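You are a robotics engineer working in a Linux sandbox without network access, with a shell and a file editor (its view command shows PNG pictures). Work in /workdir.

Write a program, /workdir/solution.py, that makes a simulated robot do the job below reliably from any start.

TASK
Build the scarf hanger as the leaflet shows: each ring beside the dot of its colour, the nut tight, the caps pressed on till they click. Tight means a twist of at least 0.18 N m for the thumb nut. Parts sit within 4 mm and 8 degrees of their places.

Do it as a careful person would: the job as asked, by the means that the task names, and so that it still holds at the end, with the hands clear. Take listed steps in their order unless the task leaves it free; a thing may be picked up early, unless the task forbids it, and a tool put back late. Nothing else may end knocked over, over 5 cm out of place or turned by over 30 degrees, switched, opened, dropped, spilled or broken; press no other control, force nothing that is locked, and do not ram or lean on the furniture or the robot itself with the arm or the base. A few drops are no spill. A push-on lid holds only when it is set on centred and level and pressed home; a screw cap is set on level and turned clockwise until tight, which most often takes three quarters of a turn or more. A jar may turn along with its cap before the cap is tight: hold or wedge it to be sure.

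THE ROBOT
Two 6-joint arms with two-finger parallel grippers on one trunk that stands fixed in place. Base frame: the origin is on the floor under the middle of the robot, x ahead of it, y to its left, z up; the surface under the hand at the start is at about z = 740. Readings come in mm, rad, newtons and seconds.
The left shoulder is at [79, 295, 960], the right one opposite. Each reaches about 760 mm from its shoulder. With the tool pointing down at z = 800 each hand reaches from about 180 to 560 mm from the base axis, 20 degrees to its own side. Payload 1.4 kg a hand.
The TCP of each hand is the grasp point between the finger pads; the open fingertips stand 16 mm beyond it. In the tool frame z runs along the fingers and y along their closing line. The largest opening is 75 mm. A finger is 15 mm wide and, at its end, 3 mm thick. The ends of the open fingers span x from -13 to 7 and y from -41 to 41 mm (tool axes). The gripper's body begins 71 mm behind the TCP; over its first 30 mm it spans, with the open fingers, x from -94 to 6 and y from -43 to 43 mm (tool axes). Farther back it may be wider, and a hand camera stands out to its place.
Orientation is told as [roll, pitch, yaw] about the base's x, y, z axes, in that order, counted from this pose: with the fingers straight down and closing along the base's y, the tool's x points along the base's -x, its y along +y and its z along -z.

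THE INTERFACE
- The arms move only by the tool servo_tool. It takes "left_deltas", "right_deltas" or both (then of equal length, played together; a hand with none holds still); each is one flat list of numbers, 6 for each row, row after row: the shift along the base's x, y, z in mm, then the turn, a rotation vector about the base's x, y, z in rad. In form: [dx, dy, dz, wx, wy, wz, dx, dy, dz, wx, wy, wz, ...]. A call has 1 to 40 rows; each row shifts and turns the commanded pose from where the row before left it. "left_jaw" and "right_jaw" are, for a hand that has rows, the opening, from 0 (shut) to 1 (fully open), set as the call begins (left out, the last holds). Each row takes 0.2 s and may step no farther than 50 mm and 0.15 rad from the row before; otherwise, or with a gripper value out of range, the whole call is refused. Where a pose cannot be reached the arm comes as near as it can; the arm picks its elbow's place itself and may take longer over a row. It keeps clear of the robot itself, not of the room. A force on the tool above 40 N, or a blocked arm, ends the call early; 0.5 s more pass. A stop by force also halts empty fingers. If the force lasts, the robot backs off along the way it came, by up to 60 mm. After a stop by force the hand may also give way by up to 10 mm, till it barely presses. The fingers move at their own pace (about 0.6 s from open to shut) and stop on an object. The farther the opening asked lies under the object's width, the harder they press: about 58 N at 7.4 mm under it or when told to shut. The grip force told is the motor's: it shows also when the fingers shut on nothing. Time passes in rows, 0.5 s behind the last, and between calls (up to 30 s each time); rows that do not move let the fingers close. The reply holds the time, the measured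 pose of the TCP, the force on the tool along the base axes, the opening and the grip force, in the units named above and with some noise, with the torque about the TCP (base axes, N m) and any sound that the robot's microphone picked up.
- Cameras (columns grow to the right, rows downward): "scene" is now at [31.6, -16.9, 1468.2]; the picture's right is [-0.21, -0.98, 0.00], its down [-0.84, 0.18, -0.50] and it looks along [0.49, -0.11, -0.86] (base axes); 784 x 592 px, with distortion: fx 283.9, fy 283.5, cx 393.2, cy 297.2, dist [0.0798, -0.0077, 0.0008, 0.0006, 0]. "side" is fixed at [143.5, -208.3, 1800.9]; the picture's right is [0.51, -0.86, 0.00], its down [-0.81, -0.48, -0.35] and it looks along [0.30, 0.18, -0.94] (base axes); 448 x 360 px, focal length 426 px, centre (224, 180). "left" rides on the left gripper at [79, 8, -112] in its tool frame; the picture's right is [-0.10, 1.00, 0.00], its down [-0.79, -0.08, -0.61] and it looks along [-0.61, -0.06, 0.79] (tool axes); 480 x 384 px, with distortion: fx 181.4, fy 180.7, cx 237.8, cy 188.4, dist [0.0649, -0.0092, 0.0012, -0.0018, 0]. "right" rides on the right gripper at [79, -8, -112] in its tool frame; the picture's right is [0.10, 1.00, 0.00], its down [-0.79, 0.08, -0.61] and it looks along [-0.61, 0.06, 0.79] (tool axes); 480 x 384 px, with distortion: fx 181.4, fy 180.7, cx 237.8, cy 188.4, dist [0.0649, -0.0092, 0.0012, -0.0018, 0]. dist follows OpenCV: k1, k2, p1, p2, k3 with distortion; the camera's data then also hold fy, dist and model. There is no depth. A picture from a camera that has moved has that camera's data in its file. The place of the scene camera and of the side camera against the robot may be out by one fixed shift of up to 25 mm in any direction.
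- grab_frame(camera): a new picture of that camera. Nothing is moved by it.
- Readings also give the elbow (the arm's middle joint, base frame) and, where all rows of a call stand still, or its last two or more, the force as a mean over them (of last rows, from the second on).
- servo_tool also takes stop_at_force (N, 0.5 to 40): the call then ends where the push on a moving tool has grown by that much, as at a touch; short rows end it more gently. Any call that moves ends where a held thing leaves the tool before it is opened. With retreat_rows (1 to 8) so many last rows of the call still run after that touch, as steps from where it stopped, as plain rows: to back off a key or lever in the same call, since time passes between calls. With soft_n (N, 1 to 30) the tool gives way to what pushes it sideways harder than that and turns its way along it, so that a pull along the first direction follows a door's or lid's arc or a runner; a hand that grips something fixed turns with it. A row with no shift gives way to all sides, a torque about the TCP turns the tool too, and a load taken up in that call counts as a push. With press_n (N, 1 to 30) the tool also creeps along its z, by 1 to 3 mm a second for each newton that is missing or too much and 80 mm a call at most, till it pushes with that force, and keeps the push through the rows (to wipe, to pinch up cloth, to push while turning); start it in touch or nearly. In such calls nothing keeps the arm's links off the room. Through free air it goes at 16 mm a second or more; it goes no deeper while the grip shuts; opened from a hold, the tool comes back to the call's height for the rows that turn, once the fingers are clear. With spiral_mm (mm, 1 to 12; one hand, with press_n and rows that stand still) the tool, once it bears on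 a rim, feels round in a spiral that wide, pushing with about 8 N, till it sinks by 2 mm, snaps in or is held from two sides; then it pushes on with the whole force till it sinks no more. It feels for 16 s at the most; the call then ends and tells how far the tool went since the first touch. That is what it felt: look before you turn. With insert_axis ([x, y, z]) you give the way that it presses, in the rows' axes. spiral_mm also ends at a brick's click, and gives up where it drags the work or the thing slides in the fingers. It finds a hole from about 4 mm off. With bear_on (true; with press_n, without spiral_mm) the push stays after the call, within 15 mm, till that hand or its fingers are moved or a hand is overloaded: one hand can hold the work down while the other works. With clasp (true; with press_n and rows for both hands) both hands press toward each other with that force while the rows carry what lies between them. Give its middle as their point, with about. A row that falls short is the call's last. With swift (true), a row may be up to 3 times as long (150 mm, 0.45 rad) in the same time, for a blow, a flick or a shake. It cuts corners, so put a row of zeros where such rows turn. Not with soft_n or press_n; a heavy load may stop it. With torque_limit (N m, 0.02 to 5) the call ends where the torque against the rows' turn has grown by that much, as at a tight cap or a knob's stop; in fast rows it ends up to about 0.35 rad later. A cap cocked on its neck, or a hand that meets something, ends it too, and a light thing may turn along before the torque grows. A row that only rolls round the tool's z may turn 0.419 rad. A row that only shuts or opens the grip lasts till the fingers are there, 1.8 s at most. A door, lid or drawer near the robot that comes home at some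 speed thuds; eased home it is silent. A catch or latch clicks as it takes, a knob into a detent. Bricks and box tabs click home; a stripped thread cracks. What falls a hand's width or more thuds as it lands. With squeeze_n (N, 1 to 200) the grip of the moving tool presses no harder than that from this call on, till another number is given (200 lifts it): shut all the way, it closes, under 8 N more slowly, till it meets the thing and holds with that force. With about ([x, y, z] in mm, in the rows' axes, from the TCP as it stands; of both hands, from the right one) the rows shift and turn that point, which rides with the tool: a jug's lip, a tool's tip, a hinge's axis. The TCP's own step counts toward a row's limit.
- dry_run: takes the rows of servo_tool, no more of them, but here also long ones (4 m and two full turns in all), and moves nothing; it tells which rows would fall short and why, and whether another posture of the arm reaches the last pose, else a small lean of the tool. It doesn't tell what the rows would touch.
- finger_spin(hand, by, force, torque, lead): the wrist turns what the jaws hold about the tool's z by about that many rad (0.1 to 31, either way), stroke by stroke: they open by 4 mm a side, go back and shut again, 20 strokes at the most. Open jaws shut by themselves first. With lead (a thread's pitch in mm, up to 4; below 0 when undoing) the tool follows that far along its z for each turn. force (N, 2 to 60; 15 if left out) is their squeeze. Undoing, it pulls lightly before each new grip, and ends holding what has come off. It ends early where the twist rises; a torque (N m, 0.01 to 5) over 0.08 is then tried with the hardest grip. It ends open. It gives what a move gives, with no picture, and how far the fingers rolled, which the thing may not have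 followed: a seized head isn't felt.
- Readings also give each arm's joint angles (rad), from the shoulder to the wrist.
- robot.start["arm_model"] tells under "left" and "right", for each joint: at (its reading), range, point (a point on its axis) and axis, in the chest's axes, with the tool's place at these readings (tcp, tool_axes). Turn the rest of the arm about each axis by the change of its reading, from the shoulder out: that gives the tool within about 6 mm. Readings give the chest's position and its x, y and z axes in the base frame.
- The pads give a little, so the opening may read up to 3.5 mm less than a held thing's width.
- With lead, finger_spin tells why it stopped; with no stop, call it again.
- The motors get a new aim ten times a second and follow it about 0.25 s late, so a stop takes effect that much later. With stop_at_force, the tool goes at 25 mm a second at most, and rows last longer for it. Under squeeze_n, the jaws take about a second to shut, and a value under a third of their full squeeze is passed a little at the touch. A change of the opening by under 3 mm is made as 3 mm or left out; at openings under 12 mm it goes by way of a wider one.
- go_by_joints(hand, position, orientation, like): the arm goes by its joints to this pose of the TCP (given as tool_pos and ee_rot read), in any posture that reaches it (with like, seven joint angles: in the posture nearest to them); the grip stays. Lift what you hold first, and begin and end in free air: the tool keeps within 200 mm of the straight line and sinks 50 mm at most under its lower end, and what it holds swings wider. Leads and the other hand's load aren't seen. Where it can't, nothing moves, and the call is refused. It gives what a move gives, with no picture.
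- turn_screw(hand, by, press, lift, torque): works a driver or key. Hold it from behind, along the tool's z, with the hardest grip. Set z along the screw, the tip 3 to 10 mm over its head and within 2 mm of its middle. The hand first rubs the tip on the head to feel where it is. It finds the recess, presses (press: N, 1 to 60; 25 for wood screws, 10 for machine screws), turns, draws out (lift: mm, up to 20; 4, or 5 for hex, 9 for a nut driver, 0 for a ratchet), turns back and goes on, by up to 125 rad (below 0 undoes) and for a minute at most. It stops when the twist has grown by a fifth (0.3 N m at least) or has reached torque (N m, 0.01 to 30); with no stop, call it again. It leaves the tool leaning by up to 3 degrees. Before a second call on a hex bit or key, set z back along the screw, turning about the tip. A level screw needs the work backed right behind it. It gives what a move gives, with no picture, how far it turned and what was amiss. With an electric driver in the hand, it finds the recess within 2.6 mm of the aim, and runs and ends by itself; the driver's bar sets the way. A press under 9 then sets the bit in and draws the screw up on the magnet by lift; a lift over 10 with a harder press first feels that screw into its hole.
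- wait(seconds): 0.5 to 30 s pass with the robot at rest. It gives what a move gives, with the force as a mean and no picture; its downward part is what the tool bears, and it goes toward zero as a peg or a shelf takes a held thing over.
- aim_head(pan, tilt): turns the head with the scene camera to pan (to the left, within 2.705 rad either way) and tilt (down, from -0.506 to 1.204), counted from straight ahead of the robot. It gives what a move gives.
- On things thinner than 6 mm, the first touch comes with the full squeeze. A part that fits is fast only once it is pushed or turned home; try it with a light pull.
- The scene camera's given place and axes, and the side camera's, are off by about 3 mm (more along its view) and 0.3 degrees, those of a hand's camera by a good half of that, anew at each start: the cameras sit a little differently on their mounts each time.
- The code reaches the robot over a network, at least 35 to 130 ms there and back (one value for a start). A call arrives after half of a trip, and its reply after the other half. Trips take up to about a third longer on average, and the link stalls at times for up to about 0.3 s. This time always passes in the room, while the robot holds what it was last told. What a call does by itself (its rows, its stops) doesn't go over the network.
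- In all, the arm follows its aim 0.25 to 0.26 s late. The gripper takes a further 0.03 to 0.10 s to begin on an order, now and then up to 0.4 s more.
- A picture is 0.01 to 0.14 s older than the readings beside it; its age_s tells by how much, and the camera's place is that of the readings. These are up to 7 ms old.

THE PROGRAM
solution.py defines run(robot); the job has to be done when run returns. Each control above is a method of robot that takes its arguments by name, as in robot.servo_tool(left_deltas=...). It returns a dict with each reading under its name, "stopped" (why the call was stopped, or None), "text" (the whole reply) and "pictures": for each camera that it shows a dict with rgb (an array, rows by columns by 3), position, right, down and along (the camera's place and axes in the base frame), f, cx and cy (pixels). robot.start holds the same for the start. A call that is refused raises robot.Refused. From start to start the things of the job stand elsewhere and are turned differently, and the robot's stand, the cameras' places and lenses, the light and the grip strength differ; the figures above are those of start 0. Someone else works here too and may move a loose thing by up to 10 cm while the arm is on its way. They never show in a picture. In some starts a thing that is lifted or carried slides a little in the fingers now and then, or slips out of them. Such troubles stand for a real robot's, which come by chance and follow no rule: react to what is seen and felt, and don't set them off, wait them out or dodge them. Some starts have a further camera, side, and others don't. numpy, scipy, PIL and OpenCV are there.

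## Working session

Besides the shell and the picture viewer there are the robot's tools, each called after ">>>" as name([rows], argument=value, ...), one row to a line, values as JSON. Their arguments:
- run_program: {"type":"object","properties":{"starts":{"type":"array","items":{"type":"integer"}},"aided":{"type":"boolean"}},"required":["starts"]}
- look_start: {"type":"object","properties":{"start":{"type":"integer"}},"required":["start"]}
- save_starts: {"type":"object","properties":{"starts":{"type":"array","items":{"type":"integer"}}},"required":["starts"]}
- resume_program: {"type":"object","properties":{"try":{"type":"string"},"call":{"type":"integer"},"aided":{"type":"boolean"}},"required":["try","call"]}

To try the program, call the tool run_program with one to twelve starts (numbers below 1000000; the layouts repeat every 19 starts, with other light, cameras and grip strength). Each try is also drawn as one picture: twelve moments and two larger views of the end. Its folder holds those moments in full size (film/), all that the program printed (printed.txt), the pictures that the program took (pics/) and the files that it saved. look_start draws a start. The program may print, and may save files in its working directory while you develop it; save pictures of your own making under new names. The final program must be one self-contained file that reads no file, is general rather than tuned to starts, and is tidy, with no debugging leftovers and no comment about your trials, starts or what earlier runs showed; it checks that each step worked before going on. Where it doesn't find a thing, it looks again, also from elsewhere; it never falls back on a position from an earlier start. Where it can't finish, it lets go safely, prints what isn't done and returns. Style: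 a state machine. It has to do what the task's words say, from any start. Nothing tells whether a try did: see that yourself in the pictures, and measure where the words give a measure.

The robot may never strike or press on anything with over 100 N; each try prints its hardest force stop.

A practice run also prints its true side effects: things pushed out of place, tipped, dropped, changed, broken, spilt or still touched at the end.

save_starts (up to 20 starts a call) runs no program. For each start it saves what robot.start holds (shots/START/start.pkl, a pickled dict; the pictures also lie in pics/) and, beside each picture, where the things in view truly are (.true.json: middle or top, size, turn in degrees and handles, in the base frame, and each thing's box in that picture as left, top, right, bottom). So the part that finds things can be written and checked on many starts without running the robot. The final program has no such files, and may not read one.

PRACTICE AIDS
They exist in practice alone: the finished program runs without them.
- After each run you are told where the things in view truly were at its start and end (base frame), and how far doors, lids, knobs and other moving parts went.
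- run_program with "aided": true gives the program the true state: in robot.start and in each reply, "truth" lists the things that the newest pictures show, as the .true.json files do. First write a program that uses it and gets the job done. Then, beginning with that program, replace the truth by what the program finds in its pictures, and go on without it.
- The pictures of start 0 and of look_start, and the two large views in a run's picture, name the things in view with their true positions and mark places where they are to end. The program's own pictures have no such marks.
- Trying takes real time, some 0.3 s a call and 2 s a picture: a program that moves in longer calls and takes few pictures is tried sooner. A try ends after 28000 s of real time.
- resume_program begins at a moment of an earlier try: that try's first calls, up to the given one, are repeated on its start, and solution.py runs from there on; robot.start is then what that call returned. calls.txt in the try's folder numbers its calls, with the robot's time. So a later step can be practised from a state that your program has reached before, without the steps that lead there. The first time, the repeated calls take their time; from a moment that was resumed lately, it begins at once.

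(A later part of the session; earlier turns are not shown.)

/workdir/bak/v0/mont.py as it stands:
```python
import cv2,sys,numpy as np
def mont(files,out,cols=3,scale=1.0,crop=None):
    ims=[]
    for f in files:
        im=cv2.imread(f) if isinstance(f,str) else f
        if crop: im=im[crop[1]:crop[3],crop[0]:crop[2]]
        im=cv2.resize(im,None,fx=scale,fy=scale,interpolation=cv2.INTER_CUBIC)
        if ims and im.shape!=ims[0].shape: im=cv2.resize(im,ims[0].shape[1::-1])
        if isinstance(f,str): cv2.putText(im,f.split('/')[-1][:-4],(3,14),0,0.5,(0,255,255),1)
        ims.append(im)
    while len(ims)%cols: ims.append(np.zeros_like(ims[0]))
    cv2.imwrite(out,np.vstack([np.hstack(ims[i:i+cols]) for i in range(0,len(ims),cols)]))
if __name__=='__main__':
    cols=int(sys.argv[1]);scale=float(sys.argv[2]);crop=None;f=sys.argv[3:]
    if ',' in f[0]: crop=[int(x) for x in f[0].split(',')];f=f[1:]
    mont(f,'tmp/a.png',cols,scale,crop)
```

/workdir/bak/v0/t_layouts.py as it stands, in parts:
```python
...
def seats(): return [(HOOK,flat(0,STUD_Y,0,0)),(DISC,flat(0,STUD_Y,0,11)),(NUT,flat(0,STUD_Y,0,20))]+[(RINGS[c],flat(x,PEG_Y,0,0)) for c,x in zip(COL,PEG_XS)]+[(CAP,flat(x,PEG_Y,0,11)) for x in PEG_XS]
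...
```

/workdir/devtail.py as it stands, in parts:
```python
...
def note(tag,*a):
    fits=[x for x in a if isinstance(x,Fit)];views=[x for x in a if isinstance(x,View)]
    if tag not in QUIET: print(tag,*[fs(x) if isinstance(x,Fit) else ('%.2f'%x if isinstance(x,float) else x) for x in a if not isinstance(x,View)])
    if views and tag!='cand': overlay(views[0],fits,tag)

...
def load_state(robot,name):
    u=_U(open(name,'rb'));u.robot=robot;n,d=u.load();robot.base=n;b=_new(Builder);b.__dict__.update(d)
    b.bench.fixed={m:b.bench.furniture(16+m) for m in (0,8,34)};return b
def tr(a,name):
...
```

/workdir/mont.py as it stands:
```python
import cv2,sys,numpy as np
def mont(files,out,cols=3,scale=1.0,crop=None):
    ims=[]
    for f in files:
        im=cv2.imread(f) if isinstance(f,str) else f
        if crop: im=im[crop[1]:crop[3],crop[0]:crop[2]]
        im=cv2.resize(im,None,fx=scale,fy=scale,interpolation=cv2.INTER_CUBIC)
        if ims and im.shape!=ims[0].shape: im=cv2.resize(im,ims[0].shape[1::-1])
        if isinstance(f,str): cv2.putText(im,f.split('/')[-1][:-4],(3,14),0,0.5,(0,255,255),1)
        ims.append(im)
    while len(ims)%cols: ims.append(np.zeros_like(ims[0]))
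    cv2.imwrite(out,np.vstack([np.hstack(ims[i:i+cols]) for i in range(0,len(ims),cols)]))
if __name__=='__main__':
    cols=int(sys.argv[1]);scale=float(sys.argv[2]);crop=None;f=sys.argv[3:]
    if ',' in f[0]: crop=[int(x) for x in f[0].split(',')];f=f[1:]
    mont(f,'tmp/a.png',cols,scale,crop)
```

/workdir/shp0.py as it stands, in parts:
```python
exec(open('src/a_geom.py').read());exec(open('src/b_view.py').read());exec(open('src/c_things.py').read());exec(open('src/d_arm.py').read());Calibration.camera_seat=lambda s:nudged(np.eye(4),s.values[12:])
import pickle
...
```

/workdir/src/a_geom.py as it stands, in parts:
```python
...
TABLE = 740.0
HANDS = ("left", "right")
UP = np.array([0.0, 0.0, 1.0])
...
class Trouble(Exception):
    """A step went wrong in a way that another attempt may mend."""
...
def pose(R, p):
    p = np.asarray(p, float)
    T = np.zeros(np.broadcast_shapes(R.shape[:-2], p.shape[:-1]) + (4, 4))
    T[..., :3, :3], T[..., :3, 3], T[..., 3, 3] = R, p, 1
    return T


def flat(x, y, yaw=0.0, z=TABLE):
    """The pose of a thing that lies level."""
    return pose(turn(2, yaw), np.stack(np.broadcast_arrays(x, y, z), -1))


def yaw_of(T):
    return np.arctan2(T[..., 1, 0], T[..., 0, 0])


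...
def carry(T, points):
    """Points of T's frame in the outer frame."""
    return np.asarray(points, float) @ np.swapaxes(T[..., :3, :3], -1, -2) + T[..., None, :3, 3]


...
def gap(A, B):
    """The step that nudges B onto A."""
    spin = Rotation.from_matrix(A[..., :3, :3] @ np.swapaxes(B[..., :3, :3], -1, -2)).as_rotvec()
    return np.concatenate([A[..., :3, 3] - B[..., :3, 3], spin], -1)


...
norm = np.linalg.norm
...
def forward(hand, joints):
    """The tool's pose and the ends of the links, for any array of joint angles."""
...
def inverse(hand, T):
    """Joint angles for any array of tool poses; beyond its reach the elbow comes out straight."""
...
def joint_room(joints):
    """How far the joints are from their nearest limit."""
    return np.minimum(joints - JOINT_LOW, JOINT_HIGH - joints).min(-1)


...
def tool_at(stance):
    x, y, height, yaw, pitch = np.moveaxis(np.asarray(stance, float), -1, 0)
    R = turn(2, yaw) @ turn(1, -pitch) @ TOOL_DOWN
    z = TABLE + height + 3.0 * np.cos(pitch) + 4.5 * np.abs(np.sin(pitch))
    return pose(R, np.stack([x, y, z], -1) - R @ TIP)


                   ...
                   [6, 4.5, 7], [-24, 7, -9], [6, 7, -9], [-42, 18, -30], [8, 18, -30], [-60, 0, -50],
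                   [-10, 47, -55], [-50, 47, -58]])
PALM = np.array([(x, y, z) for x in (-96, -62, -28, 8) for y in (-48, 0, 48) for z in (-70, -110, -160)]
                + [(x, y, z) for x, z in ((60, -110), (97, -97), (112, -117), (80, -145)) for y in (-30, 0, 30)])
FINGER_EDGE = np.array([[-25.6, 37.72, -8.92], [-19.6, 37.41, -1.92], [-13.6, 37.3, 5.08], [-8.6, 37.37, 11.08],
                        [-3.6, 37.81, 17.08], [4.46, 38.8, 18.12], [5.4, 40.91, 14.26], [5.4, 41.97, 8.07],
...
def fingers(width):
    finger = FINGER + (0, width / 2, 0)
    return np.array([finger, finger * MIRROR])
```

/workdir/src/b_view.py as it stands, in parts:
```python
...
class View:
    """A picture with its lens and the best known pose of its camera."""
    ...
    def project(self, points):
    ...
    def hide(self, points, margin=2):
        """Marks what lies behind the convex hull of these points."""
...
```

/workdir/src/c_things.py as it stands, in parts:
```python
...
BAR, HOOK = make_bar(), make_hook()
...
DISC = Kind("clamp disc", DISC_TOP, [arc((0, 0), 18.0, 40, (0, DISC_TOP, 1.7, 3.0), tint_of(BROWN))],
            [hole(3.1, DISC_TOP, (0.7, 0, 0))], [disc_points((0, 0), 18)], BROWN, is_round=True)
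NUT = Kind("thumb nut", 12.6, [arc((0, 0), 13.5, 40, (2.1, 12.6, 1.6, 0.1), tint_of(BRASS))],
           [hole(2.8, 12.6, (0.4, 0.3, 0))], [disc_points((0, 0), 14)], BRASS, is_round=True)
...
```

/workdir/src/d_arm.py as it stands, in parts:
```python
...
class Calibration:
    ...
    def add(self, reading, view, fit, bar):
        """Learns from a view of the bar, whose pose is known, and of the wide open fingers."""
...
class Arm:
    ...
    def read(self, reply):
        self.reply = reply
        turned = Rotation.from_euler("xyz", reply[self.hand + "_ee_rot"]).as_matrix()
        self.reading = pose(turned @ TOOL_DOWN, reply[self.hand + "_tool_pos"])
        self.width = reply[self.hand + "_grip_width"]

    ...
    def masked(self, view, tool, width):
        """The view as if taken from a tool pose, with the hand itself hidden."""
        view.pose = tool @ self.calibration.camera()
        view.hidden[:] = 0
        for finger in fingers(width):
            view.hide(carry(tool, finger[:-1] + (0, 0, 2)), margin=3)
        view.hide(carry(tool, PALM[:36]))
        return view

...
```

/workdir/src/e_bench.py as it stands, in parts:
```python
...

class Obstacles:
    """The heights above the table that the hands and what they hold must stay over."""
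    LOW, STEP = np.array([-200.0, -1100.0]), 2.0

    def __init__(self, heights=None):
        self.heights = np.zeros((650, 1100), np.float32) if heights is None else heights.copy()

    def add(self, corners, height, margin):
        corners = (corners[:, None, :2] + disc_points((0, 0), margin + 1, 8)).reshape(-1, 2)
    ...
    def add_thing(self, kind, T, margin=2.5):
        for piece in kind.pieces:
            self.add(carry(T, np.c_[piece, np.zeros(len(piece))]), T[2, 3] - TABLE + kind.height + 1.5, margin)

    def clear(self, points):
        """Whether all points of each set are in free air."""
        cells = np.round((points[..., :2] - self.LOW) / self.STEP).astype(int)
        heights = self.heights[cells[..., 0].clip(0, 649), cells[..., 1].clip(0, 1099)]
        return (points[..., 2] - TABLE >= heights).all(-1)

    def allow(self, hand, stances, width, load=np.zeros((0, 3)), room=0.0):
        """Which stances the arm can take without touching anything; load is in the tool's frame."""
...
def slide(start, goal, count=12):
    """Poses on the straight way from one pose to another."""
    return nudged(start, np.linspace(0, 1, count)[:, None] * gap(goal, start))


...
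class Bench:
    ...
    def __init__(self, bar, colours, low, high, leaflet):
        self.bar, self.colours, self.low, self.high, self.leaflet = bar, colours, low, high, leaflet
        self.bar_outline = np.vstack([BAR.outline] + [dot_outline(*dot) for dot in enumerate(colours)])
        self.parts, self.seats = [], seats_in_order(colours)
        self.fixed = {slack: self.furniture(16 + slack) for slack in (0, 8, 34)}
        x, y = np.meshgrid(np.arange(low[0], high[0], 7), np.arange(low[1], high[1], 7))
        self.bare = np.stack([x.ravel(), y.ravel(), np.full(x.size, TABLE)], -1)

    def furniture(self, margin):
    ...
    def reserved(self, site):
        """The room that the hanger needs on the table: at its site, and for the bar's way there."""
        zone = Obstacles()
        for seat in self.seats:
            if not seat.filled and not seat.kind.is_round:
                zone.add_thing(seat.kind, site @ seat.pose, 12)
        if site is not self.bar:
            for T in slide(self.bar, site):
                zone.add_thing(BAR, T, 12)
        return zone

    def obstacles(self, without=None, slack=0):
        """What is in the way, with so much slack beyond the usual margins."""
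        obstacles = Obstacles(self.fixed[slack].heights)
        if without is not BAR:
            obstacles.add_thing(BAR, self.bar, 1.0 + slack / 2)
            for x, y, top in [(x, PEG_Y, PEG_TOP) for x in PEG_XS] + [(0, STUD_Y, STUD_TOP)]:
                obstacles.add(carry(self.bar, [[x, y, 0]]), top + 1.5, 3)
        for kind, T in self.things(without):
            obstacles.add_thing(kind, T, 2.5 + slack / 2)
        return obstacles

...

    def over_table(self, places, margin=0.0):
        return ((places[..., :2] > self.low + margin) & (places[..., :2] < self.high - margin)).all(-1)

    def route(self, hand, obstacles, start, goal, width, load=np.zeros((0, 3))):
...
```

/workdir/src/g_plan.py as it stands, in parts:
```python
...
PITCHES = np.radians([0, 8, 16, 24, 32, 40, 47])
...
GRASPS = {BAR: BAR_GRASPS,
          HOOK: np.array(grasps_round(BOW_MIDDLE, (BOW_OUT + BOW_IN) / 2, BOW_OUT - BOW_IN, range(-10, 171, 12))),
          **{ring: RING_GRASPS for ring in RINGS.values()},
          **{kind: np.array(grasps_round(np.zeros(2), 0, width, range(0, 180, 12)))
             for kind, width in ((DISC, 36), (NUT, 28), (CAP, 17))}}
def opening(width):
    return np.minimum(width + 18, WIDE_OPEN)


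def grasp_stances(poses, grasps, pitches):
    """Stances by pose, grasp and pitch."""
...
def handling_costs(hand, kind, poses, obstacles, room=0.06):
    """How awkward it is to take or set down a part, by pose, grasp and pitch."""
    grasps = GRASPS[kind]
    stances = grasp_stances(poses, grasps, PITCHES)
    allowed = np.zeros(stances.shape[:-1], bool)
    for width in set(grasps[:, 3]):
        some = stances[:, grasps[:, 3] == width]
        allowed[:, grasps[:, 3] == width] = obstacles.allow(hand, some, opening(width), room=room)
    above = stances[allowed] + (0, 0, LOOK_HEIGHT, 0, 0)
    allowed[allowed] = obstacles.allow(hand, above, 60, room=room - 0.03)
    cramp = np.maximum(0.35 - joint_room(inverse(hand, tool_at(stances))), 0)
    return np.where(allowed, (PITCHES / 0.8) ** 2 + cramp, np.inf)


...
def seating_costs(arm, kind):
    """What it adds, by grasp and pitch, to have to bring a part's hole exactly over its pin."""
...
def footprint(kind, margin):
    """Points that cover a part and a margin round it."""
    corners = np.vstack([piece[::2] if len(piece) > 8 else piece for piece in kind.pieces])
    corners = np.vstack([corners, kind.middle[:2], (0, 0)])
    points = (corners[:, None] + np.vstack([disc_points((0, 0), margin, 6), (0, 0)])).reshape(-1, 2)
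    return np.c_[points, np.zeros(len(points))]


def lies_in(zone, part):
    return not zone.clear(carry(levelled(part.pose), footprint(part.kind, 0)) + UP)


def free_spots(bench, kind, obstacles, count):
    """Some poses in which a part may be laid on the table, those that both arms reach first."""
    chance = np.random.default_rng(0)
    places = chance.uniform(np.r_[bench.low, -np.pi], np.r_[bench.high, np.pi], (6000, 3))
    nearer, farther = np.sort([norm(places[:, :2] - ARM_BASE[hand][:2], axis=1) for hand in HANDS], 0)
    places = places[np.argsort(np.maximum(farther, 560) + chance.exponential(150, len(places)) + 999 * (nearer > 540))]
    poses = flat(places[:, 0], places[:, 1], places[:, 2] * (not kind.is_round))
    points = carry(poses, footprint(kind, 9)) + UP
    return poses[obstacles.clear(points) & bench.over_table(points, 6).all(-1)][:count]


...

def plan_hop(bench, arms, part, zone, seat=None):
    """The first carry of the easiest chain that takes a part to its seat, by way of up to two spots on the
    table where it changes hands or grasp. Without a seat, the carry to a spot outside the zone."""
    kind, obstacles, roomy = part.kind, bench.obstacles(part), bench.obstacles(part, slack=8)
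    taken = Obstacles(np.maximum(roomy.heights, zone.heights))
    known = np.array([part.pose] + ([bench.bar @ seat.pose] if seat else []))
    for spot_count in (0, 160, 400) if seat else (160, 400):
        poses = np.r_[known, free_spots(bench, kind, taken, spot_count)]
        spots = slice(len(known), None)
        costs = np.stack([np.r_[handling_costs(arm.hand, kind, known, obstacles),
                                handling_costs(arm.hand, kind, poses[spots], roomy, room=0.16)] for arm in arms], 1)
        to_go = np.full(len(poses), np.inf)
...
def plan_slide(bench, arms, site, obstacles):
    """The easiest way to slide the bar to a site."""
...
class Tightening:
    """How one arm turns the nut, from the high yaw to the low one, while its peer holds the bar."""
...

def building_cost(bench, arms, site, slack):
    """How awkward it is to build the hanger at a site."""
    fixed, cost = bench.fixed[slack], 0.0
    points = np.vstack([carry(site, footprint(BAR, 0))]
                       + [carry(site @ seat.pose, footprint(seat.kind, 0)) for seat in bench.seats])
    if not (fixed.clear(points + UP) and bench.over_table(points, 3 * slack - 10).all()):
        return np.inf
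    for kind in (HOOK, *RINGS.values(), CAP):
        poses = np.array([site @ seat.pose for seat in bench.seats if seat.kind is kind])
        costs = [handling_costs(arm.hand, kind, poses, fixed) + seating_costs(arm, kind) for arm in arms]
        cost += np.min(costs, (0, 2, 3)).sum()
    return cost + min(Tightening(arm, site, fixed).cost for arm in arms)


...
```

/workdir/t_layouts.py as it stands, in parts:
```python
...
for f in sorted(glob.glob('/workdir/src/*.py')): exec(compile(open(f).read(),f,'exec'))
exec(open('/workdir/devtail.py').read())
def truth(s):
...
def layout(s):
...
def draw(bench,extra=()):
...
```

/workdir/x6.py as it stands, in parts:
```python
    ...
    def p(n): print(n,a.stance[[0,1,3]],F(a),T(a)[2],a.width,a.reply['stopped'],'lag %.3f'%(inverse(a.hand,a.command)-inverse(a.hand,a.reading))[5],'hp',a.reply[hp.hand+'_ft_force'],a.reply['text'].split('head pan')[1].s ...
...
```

View /workdir/tmp/a.png

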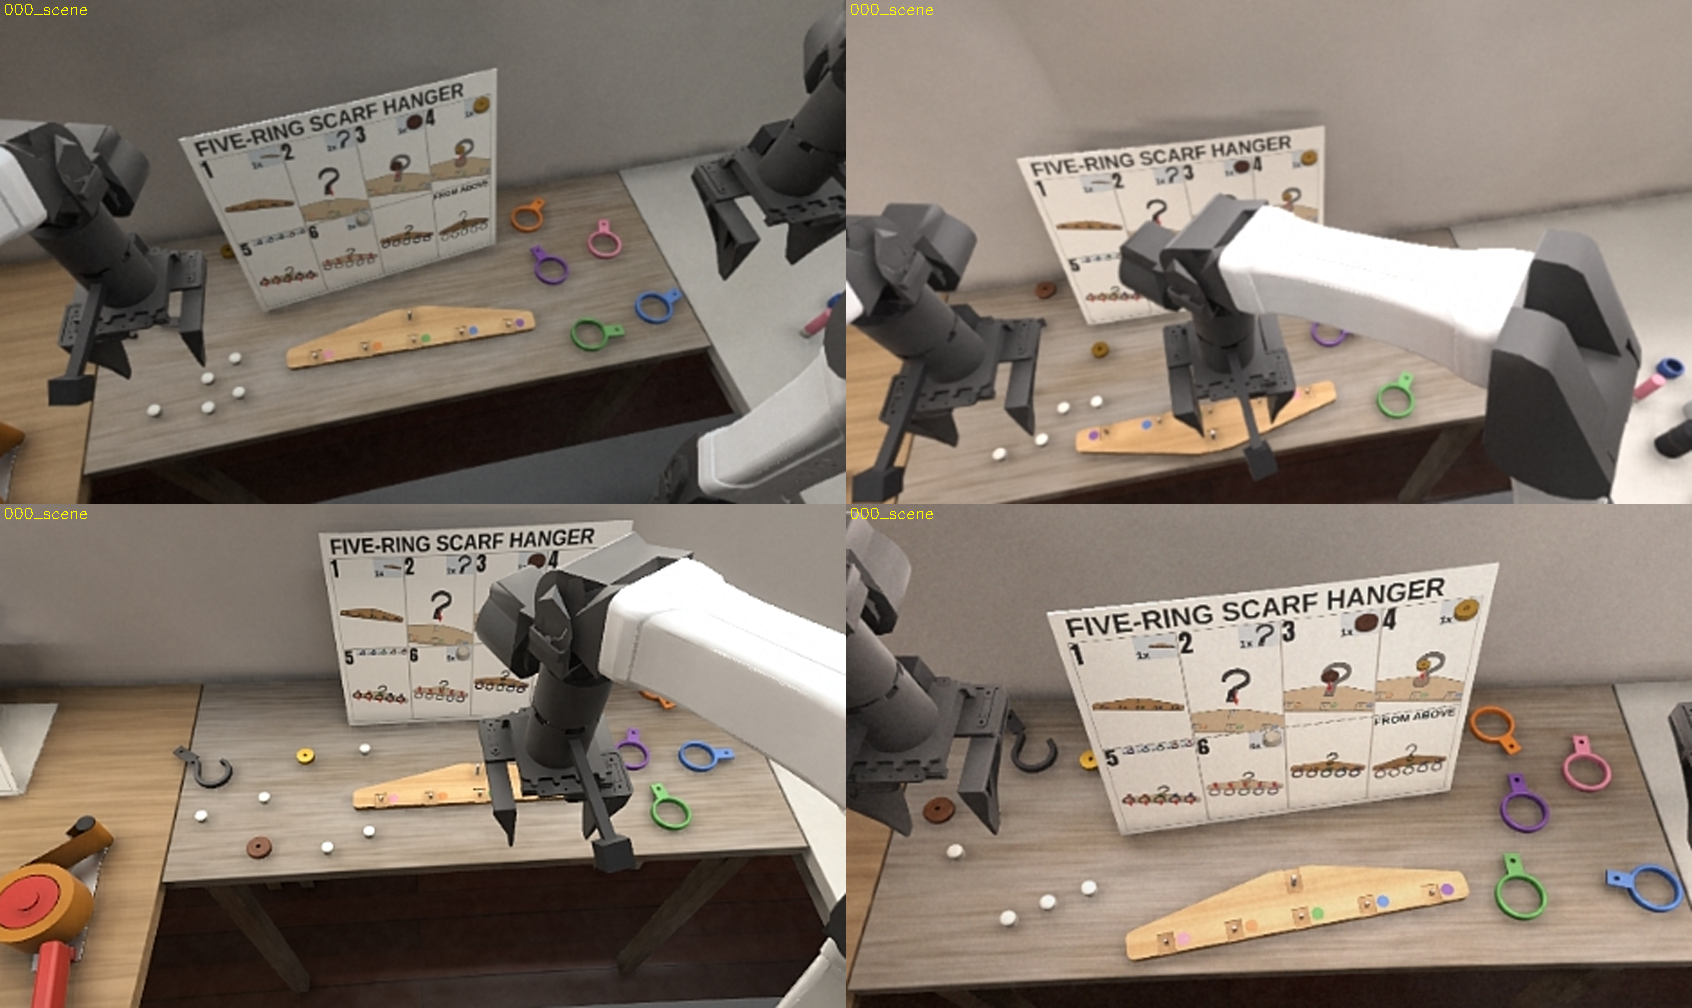

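```bash
cd /workdir && cat > tmp/t1.py <<'E'
exec(open('/workdir/t_layouts.py').read().split("if __name__")[0])
for s,k,hand in ((0,NUT,'left'),(15,DISC,'left')):
    B=layout(s);be=B.bench;p=[p for p in be.parts if p.kind is k][0];ob=be.furniture(6)
    for pitch in (32,40,47):
      for yaw in (-60,-45,-30,-15,0,15):
        st=np.r_[p.place,2,np.radians([yaw,pitch])];T=tool_at(st);j=inverse(hand,T);ends=forward(hand,j)[1]
        L=np.vstack([*fingers(opening(GRASPS[k][0,3])),PALM]);P=carry(T,L);bad=~ob.clear(P[:,None])
        sp=np.stack([(ends[1] + 2 * ends[2]) / 3, ends[2], ends[3]]);girth = np.array([[45, 0, 0], [30, 35, -10], [30, -35, -10], [0, 45, 0], [0, -45, 0], [0, 0, -45]]);S=(sp[:,None]+girth).reshape(-1,3)
        print(s,pitch,yaw,'room %.2f'%joint_room(j),'maxx %.0f'%P[:,0].max(),bad.sum(),(~ob.clear(S[:,None])).sum(),[(L[i].astype(int).tolist(),P[i].astype(int).tolist()) for i in np.flatnonzero(bad)[:2]])
E
python3 tmp/t1.py
```

```text
0 32 -60 room -0.18 maxx 710 7 0 [([-42, 41, -30], [689, 230, 805]), ([-10, 70, -55], [694, 279, 810])]
0 32 -45 room 0.37 maxx 708 4 0 [([-50, 70, -58], [700, 266, 833]), ([-96, 48, -70], [707, 228, 868])]
0 32 -30 room 0.53 maxx 704 2 0 [([-10, -70, -55], [588, 173, 810]), ([-96, 48, -70], [703, 243, 868])]
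0 32 -15 room 0.60 maxx 696 1 0 [([-96, 48, -70], [695, 257, 868])]
0 32 0 room 0.60 maxx 685 4 1 [([-28, -48, -160], [579, 173, 908]), ([8, -48, -70], [596, 173, 813])]
0 32 15 room 0.53 maxx 696 5 2 [([-96, -48, -70], [695, 184, 868]), ([-28, -48, -160], [594, 157, 908])]
0 40 -60 room 0.36 maxx 704 3 0 [([-10, 70, -55], [689, 286, 806]), ([-50, 70, -58], [704, 262, 834])]
0 40 -45 room 0.66 maxx 695 3 0 [([-50, 70, -58], [691, 275, 834]), ([-50, -70, -58], [592, 176, 834])]
0 40 -30 room 0.81 maxx 689 2 0 [([-10, -70, -55], [581, 178, 806]), ([-96, 48, -70], [688, 252, 872])]
0 40 -15 room 0.87 maxx 679 1 0 [([-10, -70, -55], [594, 162, 806])]
0 40 0 room 0.87 maxx 668 5 1 [([-62, -48, -160], [583, 173, 919]), ([-28, -48, -110], [589, 173, 859])]
0 40 15 room 0.81 maxx 679 6 1 [([-62, -48, -160], [598, 158, 919]), ([-28, -48, -160], [573, 151, 898])]
0 47 -60 room 0.55 maxx 699 2 0 [([-50, 70, -58], [698, 271, 832]), ([-96, 48, -70], [691, 240, 874])]
0 47 -45 room 0.83 maxx 685 1 0 [([-50, -70, -58], [585, 183, 832])]
0 47 -30 room 0.89 maxx 675 2 0 [([-10, -70, -55], [575, 181, 801]), ([-50, -70, -58], [596, 169, 832])]
0 47 -15 room 0.92 maxx 664 2 0 [([-10, -70, -55], [587, 164, 801]), ([-62, -48, -110], [588, 186, 876])]
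0 47 0 room 0.92 maxx 652 6 2 [([-96, -48, -160], [586, 173, 935]), ([-62, -48, -160], [563, 173, 911])]
0 47 15 room 0.89 maxx 664 7 2 [([-62, -48, -160], [578, 152, 911]), ([-28, -48, -110], [591, 156, 852])]
15 32 -60 room -0.18 maxx 739 25 0 [([-3, 27, 15], [697, 310, 746]), ([4, 27, 15], [694, 315, 742])]
15 32 -45 room -0.18 maxx 733 19 0 [([-3, 27, 15], [694, 317, 746]), ([4, 27, 15], [689, 321, 742])]
15 32 -30 room 0.14 maxx 729 14 0 [([-3, 27, 15], [689, 322, 746]), ([-3, 30, 15], [690, 324, 746])]
15 32 -15 room 0.33 maxx 721 11 0 [([-24, 34, -9], [689, 331, 778]), ([-42, 45, -30], [696, 341, 805])]
15 32 0 room 0.38 maxx 710 9 0 [([-60, 27, -50], [689, 328, 832]), ([-60, -27, -50], [689, 274, 832])]
15 32 15 room 0.33 maxx 721 10 0 [([-24, -34, -9], [689, 270, 778]), ([-42, -45, -30], [696, 260, 805])]
15 40 -60 room -0.18 maxx 733 21 0 [([-3, 27, 15], [697, 310, 747]), ([4, 27, 15], [694, 315, 743])]
15 40 -45 room 0.27 maxx 720 15 0 [([-3, 27, 15], [694, 317, 747]), ([4, 27, 15], [690, 320, 743])]
15 40 -30 room 0.56 maxx 714 12 0 [([-3, 27, 15], [689, 322, 747]), ([-3, 30, 15], [690, 324, 747])]
15 40 -15 room 0.69 maxx 704 4 0 [([-42, 45, -30], [688, 343, 807]), ([-50, -74, -58], [646, 231, 834])]
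15 40 0 room 0.73 maxx 693 4 0 [([-10, -74, -55], [636, 227, 806]), ([-96, -48, -70], [692, 253, 872])]
15 40 15 room 0.69 maxx 704 5 0 [([-42, -45, -30], [688, 258, 807]), ([-10, -74, -55], [656, 220, 806])]
15 47 -60 room -0.18 maxx 727 20 0 [([-3, 27, 15], [697, 310, 748]), ([4, 27, 15], [695, 314, 743])]
15 47 -45 room 0.52 maxx 712 15 0 [([-3, 27, 15], [694, 317, 748]), ([4, 27, 15], [690, 320, 743])]
15 47 -30 room 0.77 maxx 700 8 0 [([-3, 27, 15], [689, 322, 748]), ([-3, 30, 15], [690, 324, 748])]
15 47 -15 room 0.84 maxx 689 2 0 [([-50, -74, -58], [635, 234, 832]), ([-96, 48, -70], [689, 346, 874])]
15 47 0 room 0.86 maxx 677 2 0 [([-10, -74, -55], [629, 227, 801]), ([-50, -74, -58], [654, 227, 832])]
15 47 15 room 0.84 maxx 689 2 0 [([-10, -74, -55], [650, 218, 801]), ([-96, -48, -70], [689, 255, 874])]
```

```bash
cd /workdir && cat > tmp/t2.py <<'E'
exec(open('/workdir/t_layouts.py').read().split("if __name__")[0])
import mont
ims=[]
for s,cam,hand in ((15,'scene','right'),(15,'scene','left'),(0,'scene','right'),(0,'side','left'),(6,'scene','right'),(15,'right','right')):
    B=layout(s);a=B.arms[HANDS.index(hand)];v=View(B.robot.start['pictures'][cam]);T=a.reading
    F=np.vstack(fingers(75));u=v.project(carry(T,F));w=v.project(carry(T,PALM));c=np.r_[u,w].mean(0);r=np.ptp(np.r_[u,w],axis=0).max()*.6
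    if cam==hand: c=np.array([240,200]);r=200
    k=480/(2*r);M=np.array([[k,0,240-k*c[0]],[0,k,240-k*c[1]]]);im=cv2.warpAffine((255*(v.rgb[...,::-1]/255)**.6).astype(np.uint8),M,(480,480),flags=cv2.INTER_CUBIC)
    for i,p in enumerate(u): cv2.circle(im,tuple((k*(p-c)+240).astype(int).tolist()),3,(0,0,255) if i%15>12 else (0,255,255),-1)
    for p in w: cv2.circle(im,tuple((k*(p-c)+240).astype(int).tolist()),2,(0,255,0),-1)
    ims.append(im)
mont.mont(ims,'/workdir/tmp/a.png',3,1)
E
python3 tmp/t2.py
```

```text
(no output)
```

View /workdir/tmp/a.png

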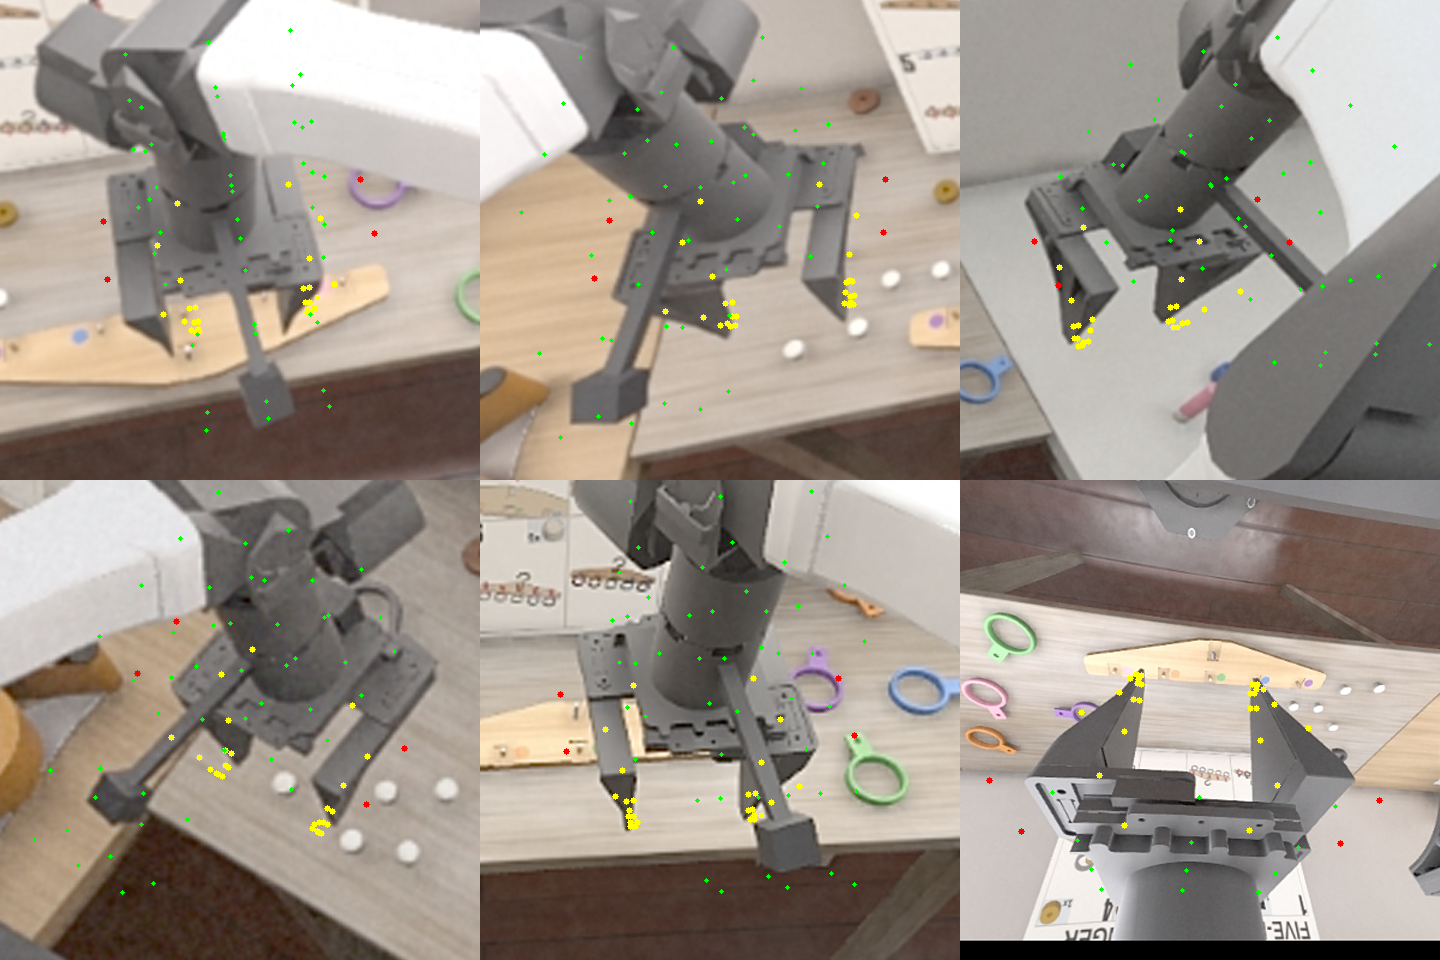

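```bash
cd /workdir && cat > ed.py <<'E'
def sub(p,*pairs):
    p='/workdir/'+p;s=open(p).read()
    for a,b in pairs:
        assert s.count(a)==1,(p,a,s.count(a))
        s=s.replace(a,b)
    open(p,'w').write(s)
def cut(p,a,b,new):
    p='/workdir/'+p;s=open(p).read();assert s.count(a)==1,(a,s.count(a));i=s.index(a);j=s.index(b,i+1) if b else len(s)
    open(p,'w').write(s[:i]+new+s[j:])
E
python3 - <<'E'
from ed import *
cut('src/a_geom.py','''                   [-10, 47, -55]''','FINGER_EDGE =','''                   [9, 27, -56], [-90, 27, -66]])
BODY = np.array([(x, y * half, z) for z, half, xs in ((-70, 45, (-95, -44, 9)), (-100, 38, (-92, -44, 4)),
                                                      (-130, 34, (-78, -44, -10)), (-160, 36, (-80, -44, -8)))
                 for x in xs for y in (-1, 0, 1)])
CAMERA_BOX = np.array([(x, y, z) for x, z in ((60, -110), (97, -97), (112, -117), (80, -145)) for y in (-26, 0, 26)])
PALM = np.vstack([BODY, CAMERA_BOX])
''')
sub('src/d_arm.py',("view.hide(carry(tool, PALM[:36]))","view.hide(carry(tool, BODY), margin=8)"),("finger[:-1] + (0, 0, 2)","finger + (0, 0, 2)"))
sub('src/e_bench.py',("for slack in (0, 8, 34)","for slack in (TIGHT, 0, ROOMY, WIDE)"),
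("class Obstacles:","TIGHT, ROOMY, WIDE = -8, 8, 34\n\n\nclass Obstacles:"),
("1.0 + slack / 2","1.0 + slack / 4"),("2.5 + slack / 2","2.5 + slack / 4"),
('''        if site is not self.bar:
            for T in slide(self.bar, site):
                zone.add_thing(BAR, T, 12)
''','''        for T in slide(self.bar, site) if site is not self.bar else []:
            for kind, seat in [(BAR, np.eye(4))] + [(seat.kind, seat.pose) for seat in self.seats if seat.filled]:
                zone.add_thing(kind, T @ seat, 12)
'''),
('''    def over_table(self, places, margin=0.0):
        return ((places[..., :2] > self.low + margin) & (places[..., :2] < self.high - margin)).all(-1)
''','''    def overhang(self, points):
        """How far each set of points reaches beyond the table's edges."""
        return np.maximum(self.low - points[..., :2], points[..., :2] - self.high).max((-1, -2))
'''))
sub('devtail.py',("(0,8,34)","(-8,0,8,34)"))
sub('src/g_plan.py',
("bench.over_table(points, 6).all(-1)","(bench.overhang(points) < -6)"),
("def plan_hop(bench, arms, part, zone, seat=None):","def plan_hop(bench, arms, part, zone, seat=None, slack=0):"),
("bench.obstacles(part), bench.obstacles(part, slack=8)","bench.obstacles(part, slack), bench.obstacles(part, ROOMY)"),
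("obstacles.allow(hand, above, 60, room=room - 0.03)","obstacles.allow(hand, above, opening(grasps[:, 3].min()), room=room - 0.03)"))
cut('src/g_plan.py','def building_cost',None,'''def building_cost(bench, arms, site, seats):
    """How awkward it is to fill these seats with the bar at a site."""
    clamped = bench.seats[2].done
    shapes = [carry(site @ seat.pose, footprint(seat.kind, 0)) for seat in bench.seats if seat.filled or seat in seats]
    overhang = bench.overhang(np.vstack([carry(site, footprint(BAR, 0))] + shapes[clamped:]))
    points = np.vstack([carry(site, footprint(BAR, 0))] + shapes) + UP
    if overhang > 20 or not bench.fixed[TIGHT].clear(points):
        return np.inf
    cost = max(overhang + 14, 0) / 8 + clamped * max(bench.overhang(points), 0) / 40 + (not bench.fixed[ROOMY].clear(points))
    for kind in dict.fromkeys(seat.kind for seat in seats):
        poses = np.array([site @ seat.pose for seat in seats if seat.kind is kind])
        costs = [handling_costs(arm.hand, kind, poses, bench.fixed[0]) + seating_costs(arm, kind) for arm in arms]
        cost += np.min(costs, (0, 2, 3)).sum()
        if kind is NUT:
            cost += min(Tightening(arm, site, bench.fixed[0]).cost for arm in arms)
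    return cost


def choose_site(bench, arms):
    """Where to go on building: where the bar lies, unless it is much easier elsewhere. The bar may be
    moved again between the work at the stud and the work at the pegs."""
    stages = [[seat for seat in seats if not seat.done] for seats in (bench.seats[:3], bench.seats[3:])]
    now, *later = [seats for seats in stages if seats]

    def cost_at(site, limit):
        cost = building_cost(bench, arms, site, now)
        if cost < limit:
            zone = bench.reserved(site)
            cost += sum(lies_in(zone, part) for part in bench.parts)
            cost += sum(min(building_cost(bench, arms, site, seats), 5) for seats in later)
        return cost

    best, least = bench.bar, cost_at(bench.bar, np.inf)
    x, y, yaw = *bench.bar[:2, 3], yaw_of(bench.bar)
    sites = np.array([flat(x + dx, y + dy, yaw + share * (np.sign(yaw) * np.pi / 2 - yaw))
                      for dx in range(-180, 141, 10) for dy in (0, -35, 35, -70, 70) for share in (1, 0.5)])
    moves = 2.5 + norm(gap(sites, bench.bar) * [1, 1, 1, 0, 0, 200], axis=1) / 100
    for move, site in sorted(zip(moves, sites), key=lambda pair: pair[0]):
        if move < least:
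            cost = move + cost_at(site, least - move)
            if cost < least and np.isfinite(plan_slide(bench, arms, site, bench.fixed[0]).cost):
                best, least = site, cost
    note("site", least, gap(best, bench.bar))
    return best


def grasp_room(bench, arms, part):
    """The room on the table that a hand would need to take a part if nothing else lay near."""
    costs = np.array([handling_costs(arm.hand, part.kind, part.pose[None], bench.fixed[TIGHT])[0] for arm in arms])
    _, grasp, pitch = np.unravel_index(costs.argmin(), costs.shape)
    grasp = GRASPS[part.kind][grasp]
    tool = tool_at(grasp_stances(part.pose, grasp[None], PITCHES[[pitch]])[0, 0])
    room = Obstacles()
    for point in carry(tool, np.vstack([*fingers(opening(grasp[3])), PALM])):
        if point[2] < TABLE + 18:
            room.add(point[None], 18, 10)
    return room


def plan_fetch(bench, arms, parts, zone, seat=None):
    """The easiest carry that brings one of the parts nearer to the seat, or without a seat out of the zone.
    That may be to take away a part that lies in the hand's way."""
    for slack in (0, TIGHT):
        hops = [hop for part in parts if (hop := plan_hop(bench, arms, part, zone, seat, slack))]
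        if hops:
            return min(hops, key=lambda hop: hop.cost)
    for part in parts:
        room = grasp_room(bench, arms, part)
        both = Obstacles(np.maximum(room.heights, zone.heights))
        for other in bench.parts:
            if other is not part and lies_in(room, other) and (hop := plan_hop(bench, arms, other, both, slack=TIGHT)):
                return hop
    raise Trouble(f"no hand can bring the {parts[0].kind.name} to its place")
''')
E
cat > t_site.py <<'E'
exec(open('/workdir/t_layouts.py').read().split("if __name__")[0])
ims=[];QUIET.add('site')
for s in map(int,sys.argv[1:]) if sys.argv[1:] else range(19):
    B=layout(s);be=B.bench;t0=time.time();o=str(s)
    def do(ps,zone,t=None):
        global o
        o+=' '+('' if t else '-')+ps[0].kind.name[0]
        for _ in range(6):
            try: h=plan_fetch(be,B.arms,ps,zone,t)
            except Trouble: o+='XX';be.parts.remove(ps[0]);return
            o+='%s%s%d'%('' if h.part in ps else '!',h.arm.hand[0].upper(),round(np.degrees(h.pitch)))
            h.part.pose=h.goal
            if h.seat: be.parts.remove(h.part);return
            if not t and h.part in ps: return
        o+='LOOP'
    for i,t in enumerate(be.seats):
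        if i in (0,3):
            site=choose_site(be,B.arms);zone=be.reserved(site)
            if i==3: im=draw(be,[(BAR,site)]+[(t.kind,site@t.pose) for t in be.seats[:8]]);cv2.putText(im,str(s),(5,20),0,.7,(0,0,0),2);ims.append(im[:300])
            for p in [p for p in be.parts if lies_in(zone,p)]: do([p],zone)
            if site is not be.bar: g=gap(site,be.bar);o+=' [%d,%d,%d]%.1f'%(g[0],g[1],np.degrees(g[5]),plan_slide(be,B.arms,site,be.obstacles(BAR)).cost)
            be.bar=site
        ps=[p for p in be.parts if p.kind is t.kind]
        if ps: do(ps,be.reserved(be.bar),t)
        t.filled=t.done=True
        if t.kind is NUT: o+='(%.1f)'%min(Tightening(a,be.bar,be.obstacles()).cost for a in B.arms)
    print(o,'%.0fs'%(time.time()-t0),flush=True)
import mont;mont.mont(ims,"/workdir/tmp/site%d.png"%len(ims),4,.8)
E
export OMP_NUM_THREADS=1; (timeout 570 python3 t_site.py 0 1 2 3 4 5 6 7 8 9 > tmp/s1.txt 2>&1 &  timeout 570 python3 t_site.py 10 11 12 13 14 15 16 17 18 > tmp/s2.txt 2>&1; wait); cat tmp/s1.txt tmp/s2.txt
```

```text
0 [-20,-35,2]0.4 hL0R24 cL32R0 tL40R0(0.8) pR0 oR16L0 gR0 bR0 pR0 cL0 cL0 cL0 cL0R0 cL0R0 9s
1 -cL0 -cL0 [-70,35,2]0.4 hL0 cL32L0 tL0(0.7) pR0L0 oR0 gR0 bR0 pR0 cL0 cL0 cL0 cL0 cL0 8s
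2 -tL0 [20,-35,0]0.4 hL0 cL40L0 tL0(0.1) pR0 oR8 gL0 bR0L0 pR0L0 cL0 cL0 cL0 cL0 cL0 8s
3 [-20,0,-11]0.4 hL0 cL24 tL0(0.8) pR0R16 oR32R16 gR16 bR24L16 pR24L0 cL0R0 cL0R0 cL0R0 cL0 cL0 12s
4 hL16 cL32L0 tL0(0.0) pR0 oR0 gR0 bR0 pR0 cL0 cL0 cL0 cL0 cL0 2s
5 [10,0,-19]0.4 hL16R24R16 cL24 tL24(0.8) pR8 oR32R0 gR0 bR0 pR0 cL0 cL0 cL0 cL24 cL0R16 6s
6 -gR0 [-40,-70,0]0.4 hL8R24R16 cL0R24 tL24R0(0.8) pR32L0 o!R8R47L0 gR0 bR0 pR0 cL0 cL0R0 cL0R0 cL0R0 cL32R0 21s
7 [20,0,7]0.4 hL16 cL24 tL0(0.8) pR8 oR16R0 gR0 bR0 pR0 cL0 cL0 cL0 cL0 cL0 9s
8 -cL32 hL0 cL0 tL0(0.1) [-30,0,-2]0.4 pR0 oR16 gR0L0 bR0L0 pR0L0 cL0R0 cL0 cL0 cL0 cL0 16s
9 -gR0 -cL0 [-60,0,3]0.4 hL0L24 cL32R0 tL0(0.8) pR8 oR24L0 gR0 bR0 pR0 cL0 cL0 cL0 cL16 cL0R0 11s
10 [-40,0,-9]0.4 hL0L0 cL0 tL40L0(0.1) -gR0 [40,-70,0]0.4 pR0 oR32R0 gR0 bR0 pR0 cL0 cL0 cL0 cL0 cL0R0 6s
11 hL24R16R16 cL0R0 tL16R0(0.8) pR0 oR32L0 gR0 bR0 pR0 cL0 cL0 cL16 cL0R0 cL0R0 4s
12 [0,0,21]0.4 hL0 cL40R0 tL0R0(0.8) pR24R0 oR32R0 gR16 bR16 pR0L16 cL0R0 cL0R0 cL0R0 cL0R0 cL0 15s
13 -gR0 [10,-70,4]0.4 hL32 cL32 tL24(0.8) pR32R0 oR32L0 gR0 bR0 pR0 cL0 cL0 cL0 cL24 cL0R16 8s
14 -cL0 [-20,0,0]0.4 hL0L16 cL0 tL0(0.8) pR0 oR16 gR0 bR0 pR0 cL0 cL0 cL0 cL0 cL24 7s
15 -pR0 -cL0 [70,-35,-2]0.4 hL0L0 cL47R0 tL0(0.1) pR0 oR0 gR0 bR0L0 pR0L0 cL0R0 cL16 cL0 cL0 cL0 14s
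16 hL32 cL24 tL16(0.8) pR0 oR24R0 gR0 bR0 pR0 cL0 cL0 cL0 cL0R0 cL0R0 7s
17 -cL0 -tL16 -cL0 [60,-35,-4]0.4 hL8L0 cL0 tL0(0.1) pR0 oR16R0 gR0 bR8 pR0L8 cL0R0 cL0R0 cL0 cL0 cL0 21s
18 [-20,-35,-13]0.4 hL0R0 cL40R0 tL0R0(0.8) pR40R16 oR32R8 gR8 bR0 pR16 cR16 cL0R0 cL0R0 cL0R0 cL0 19s
```

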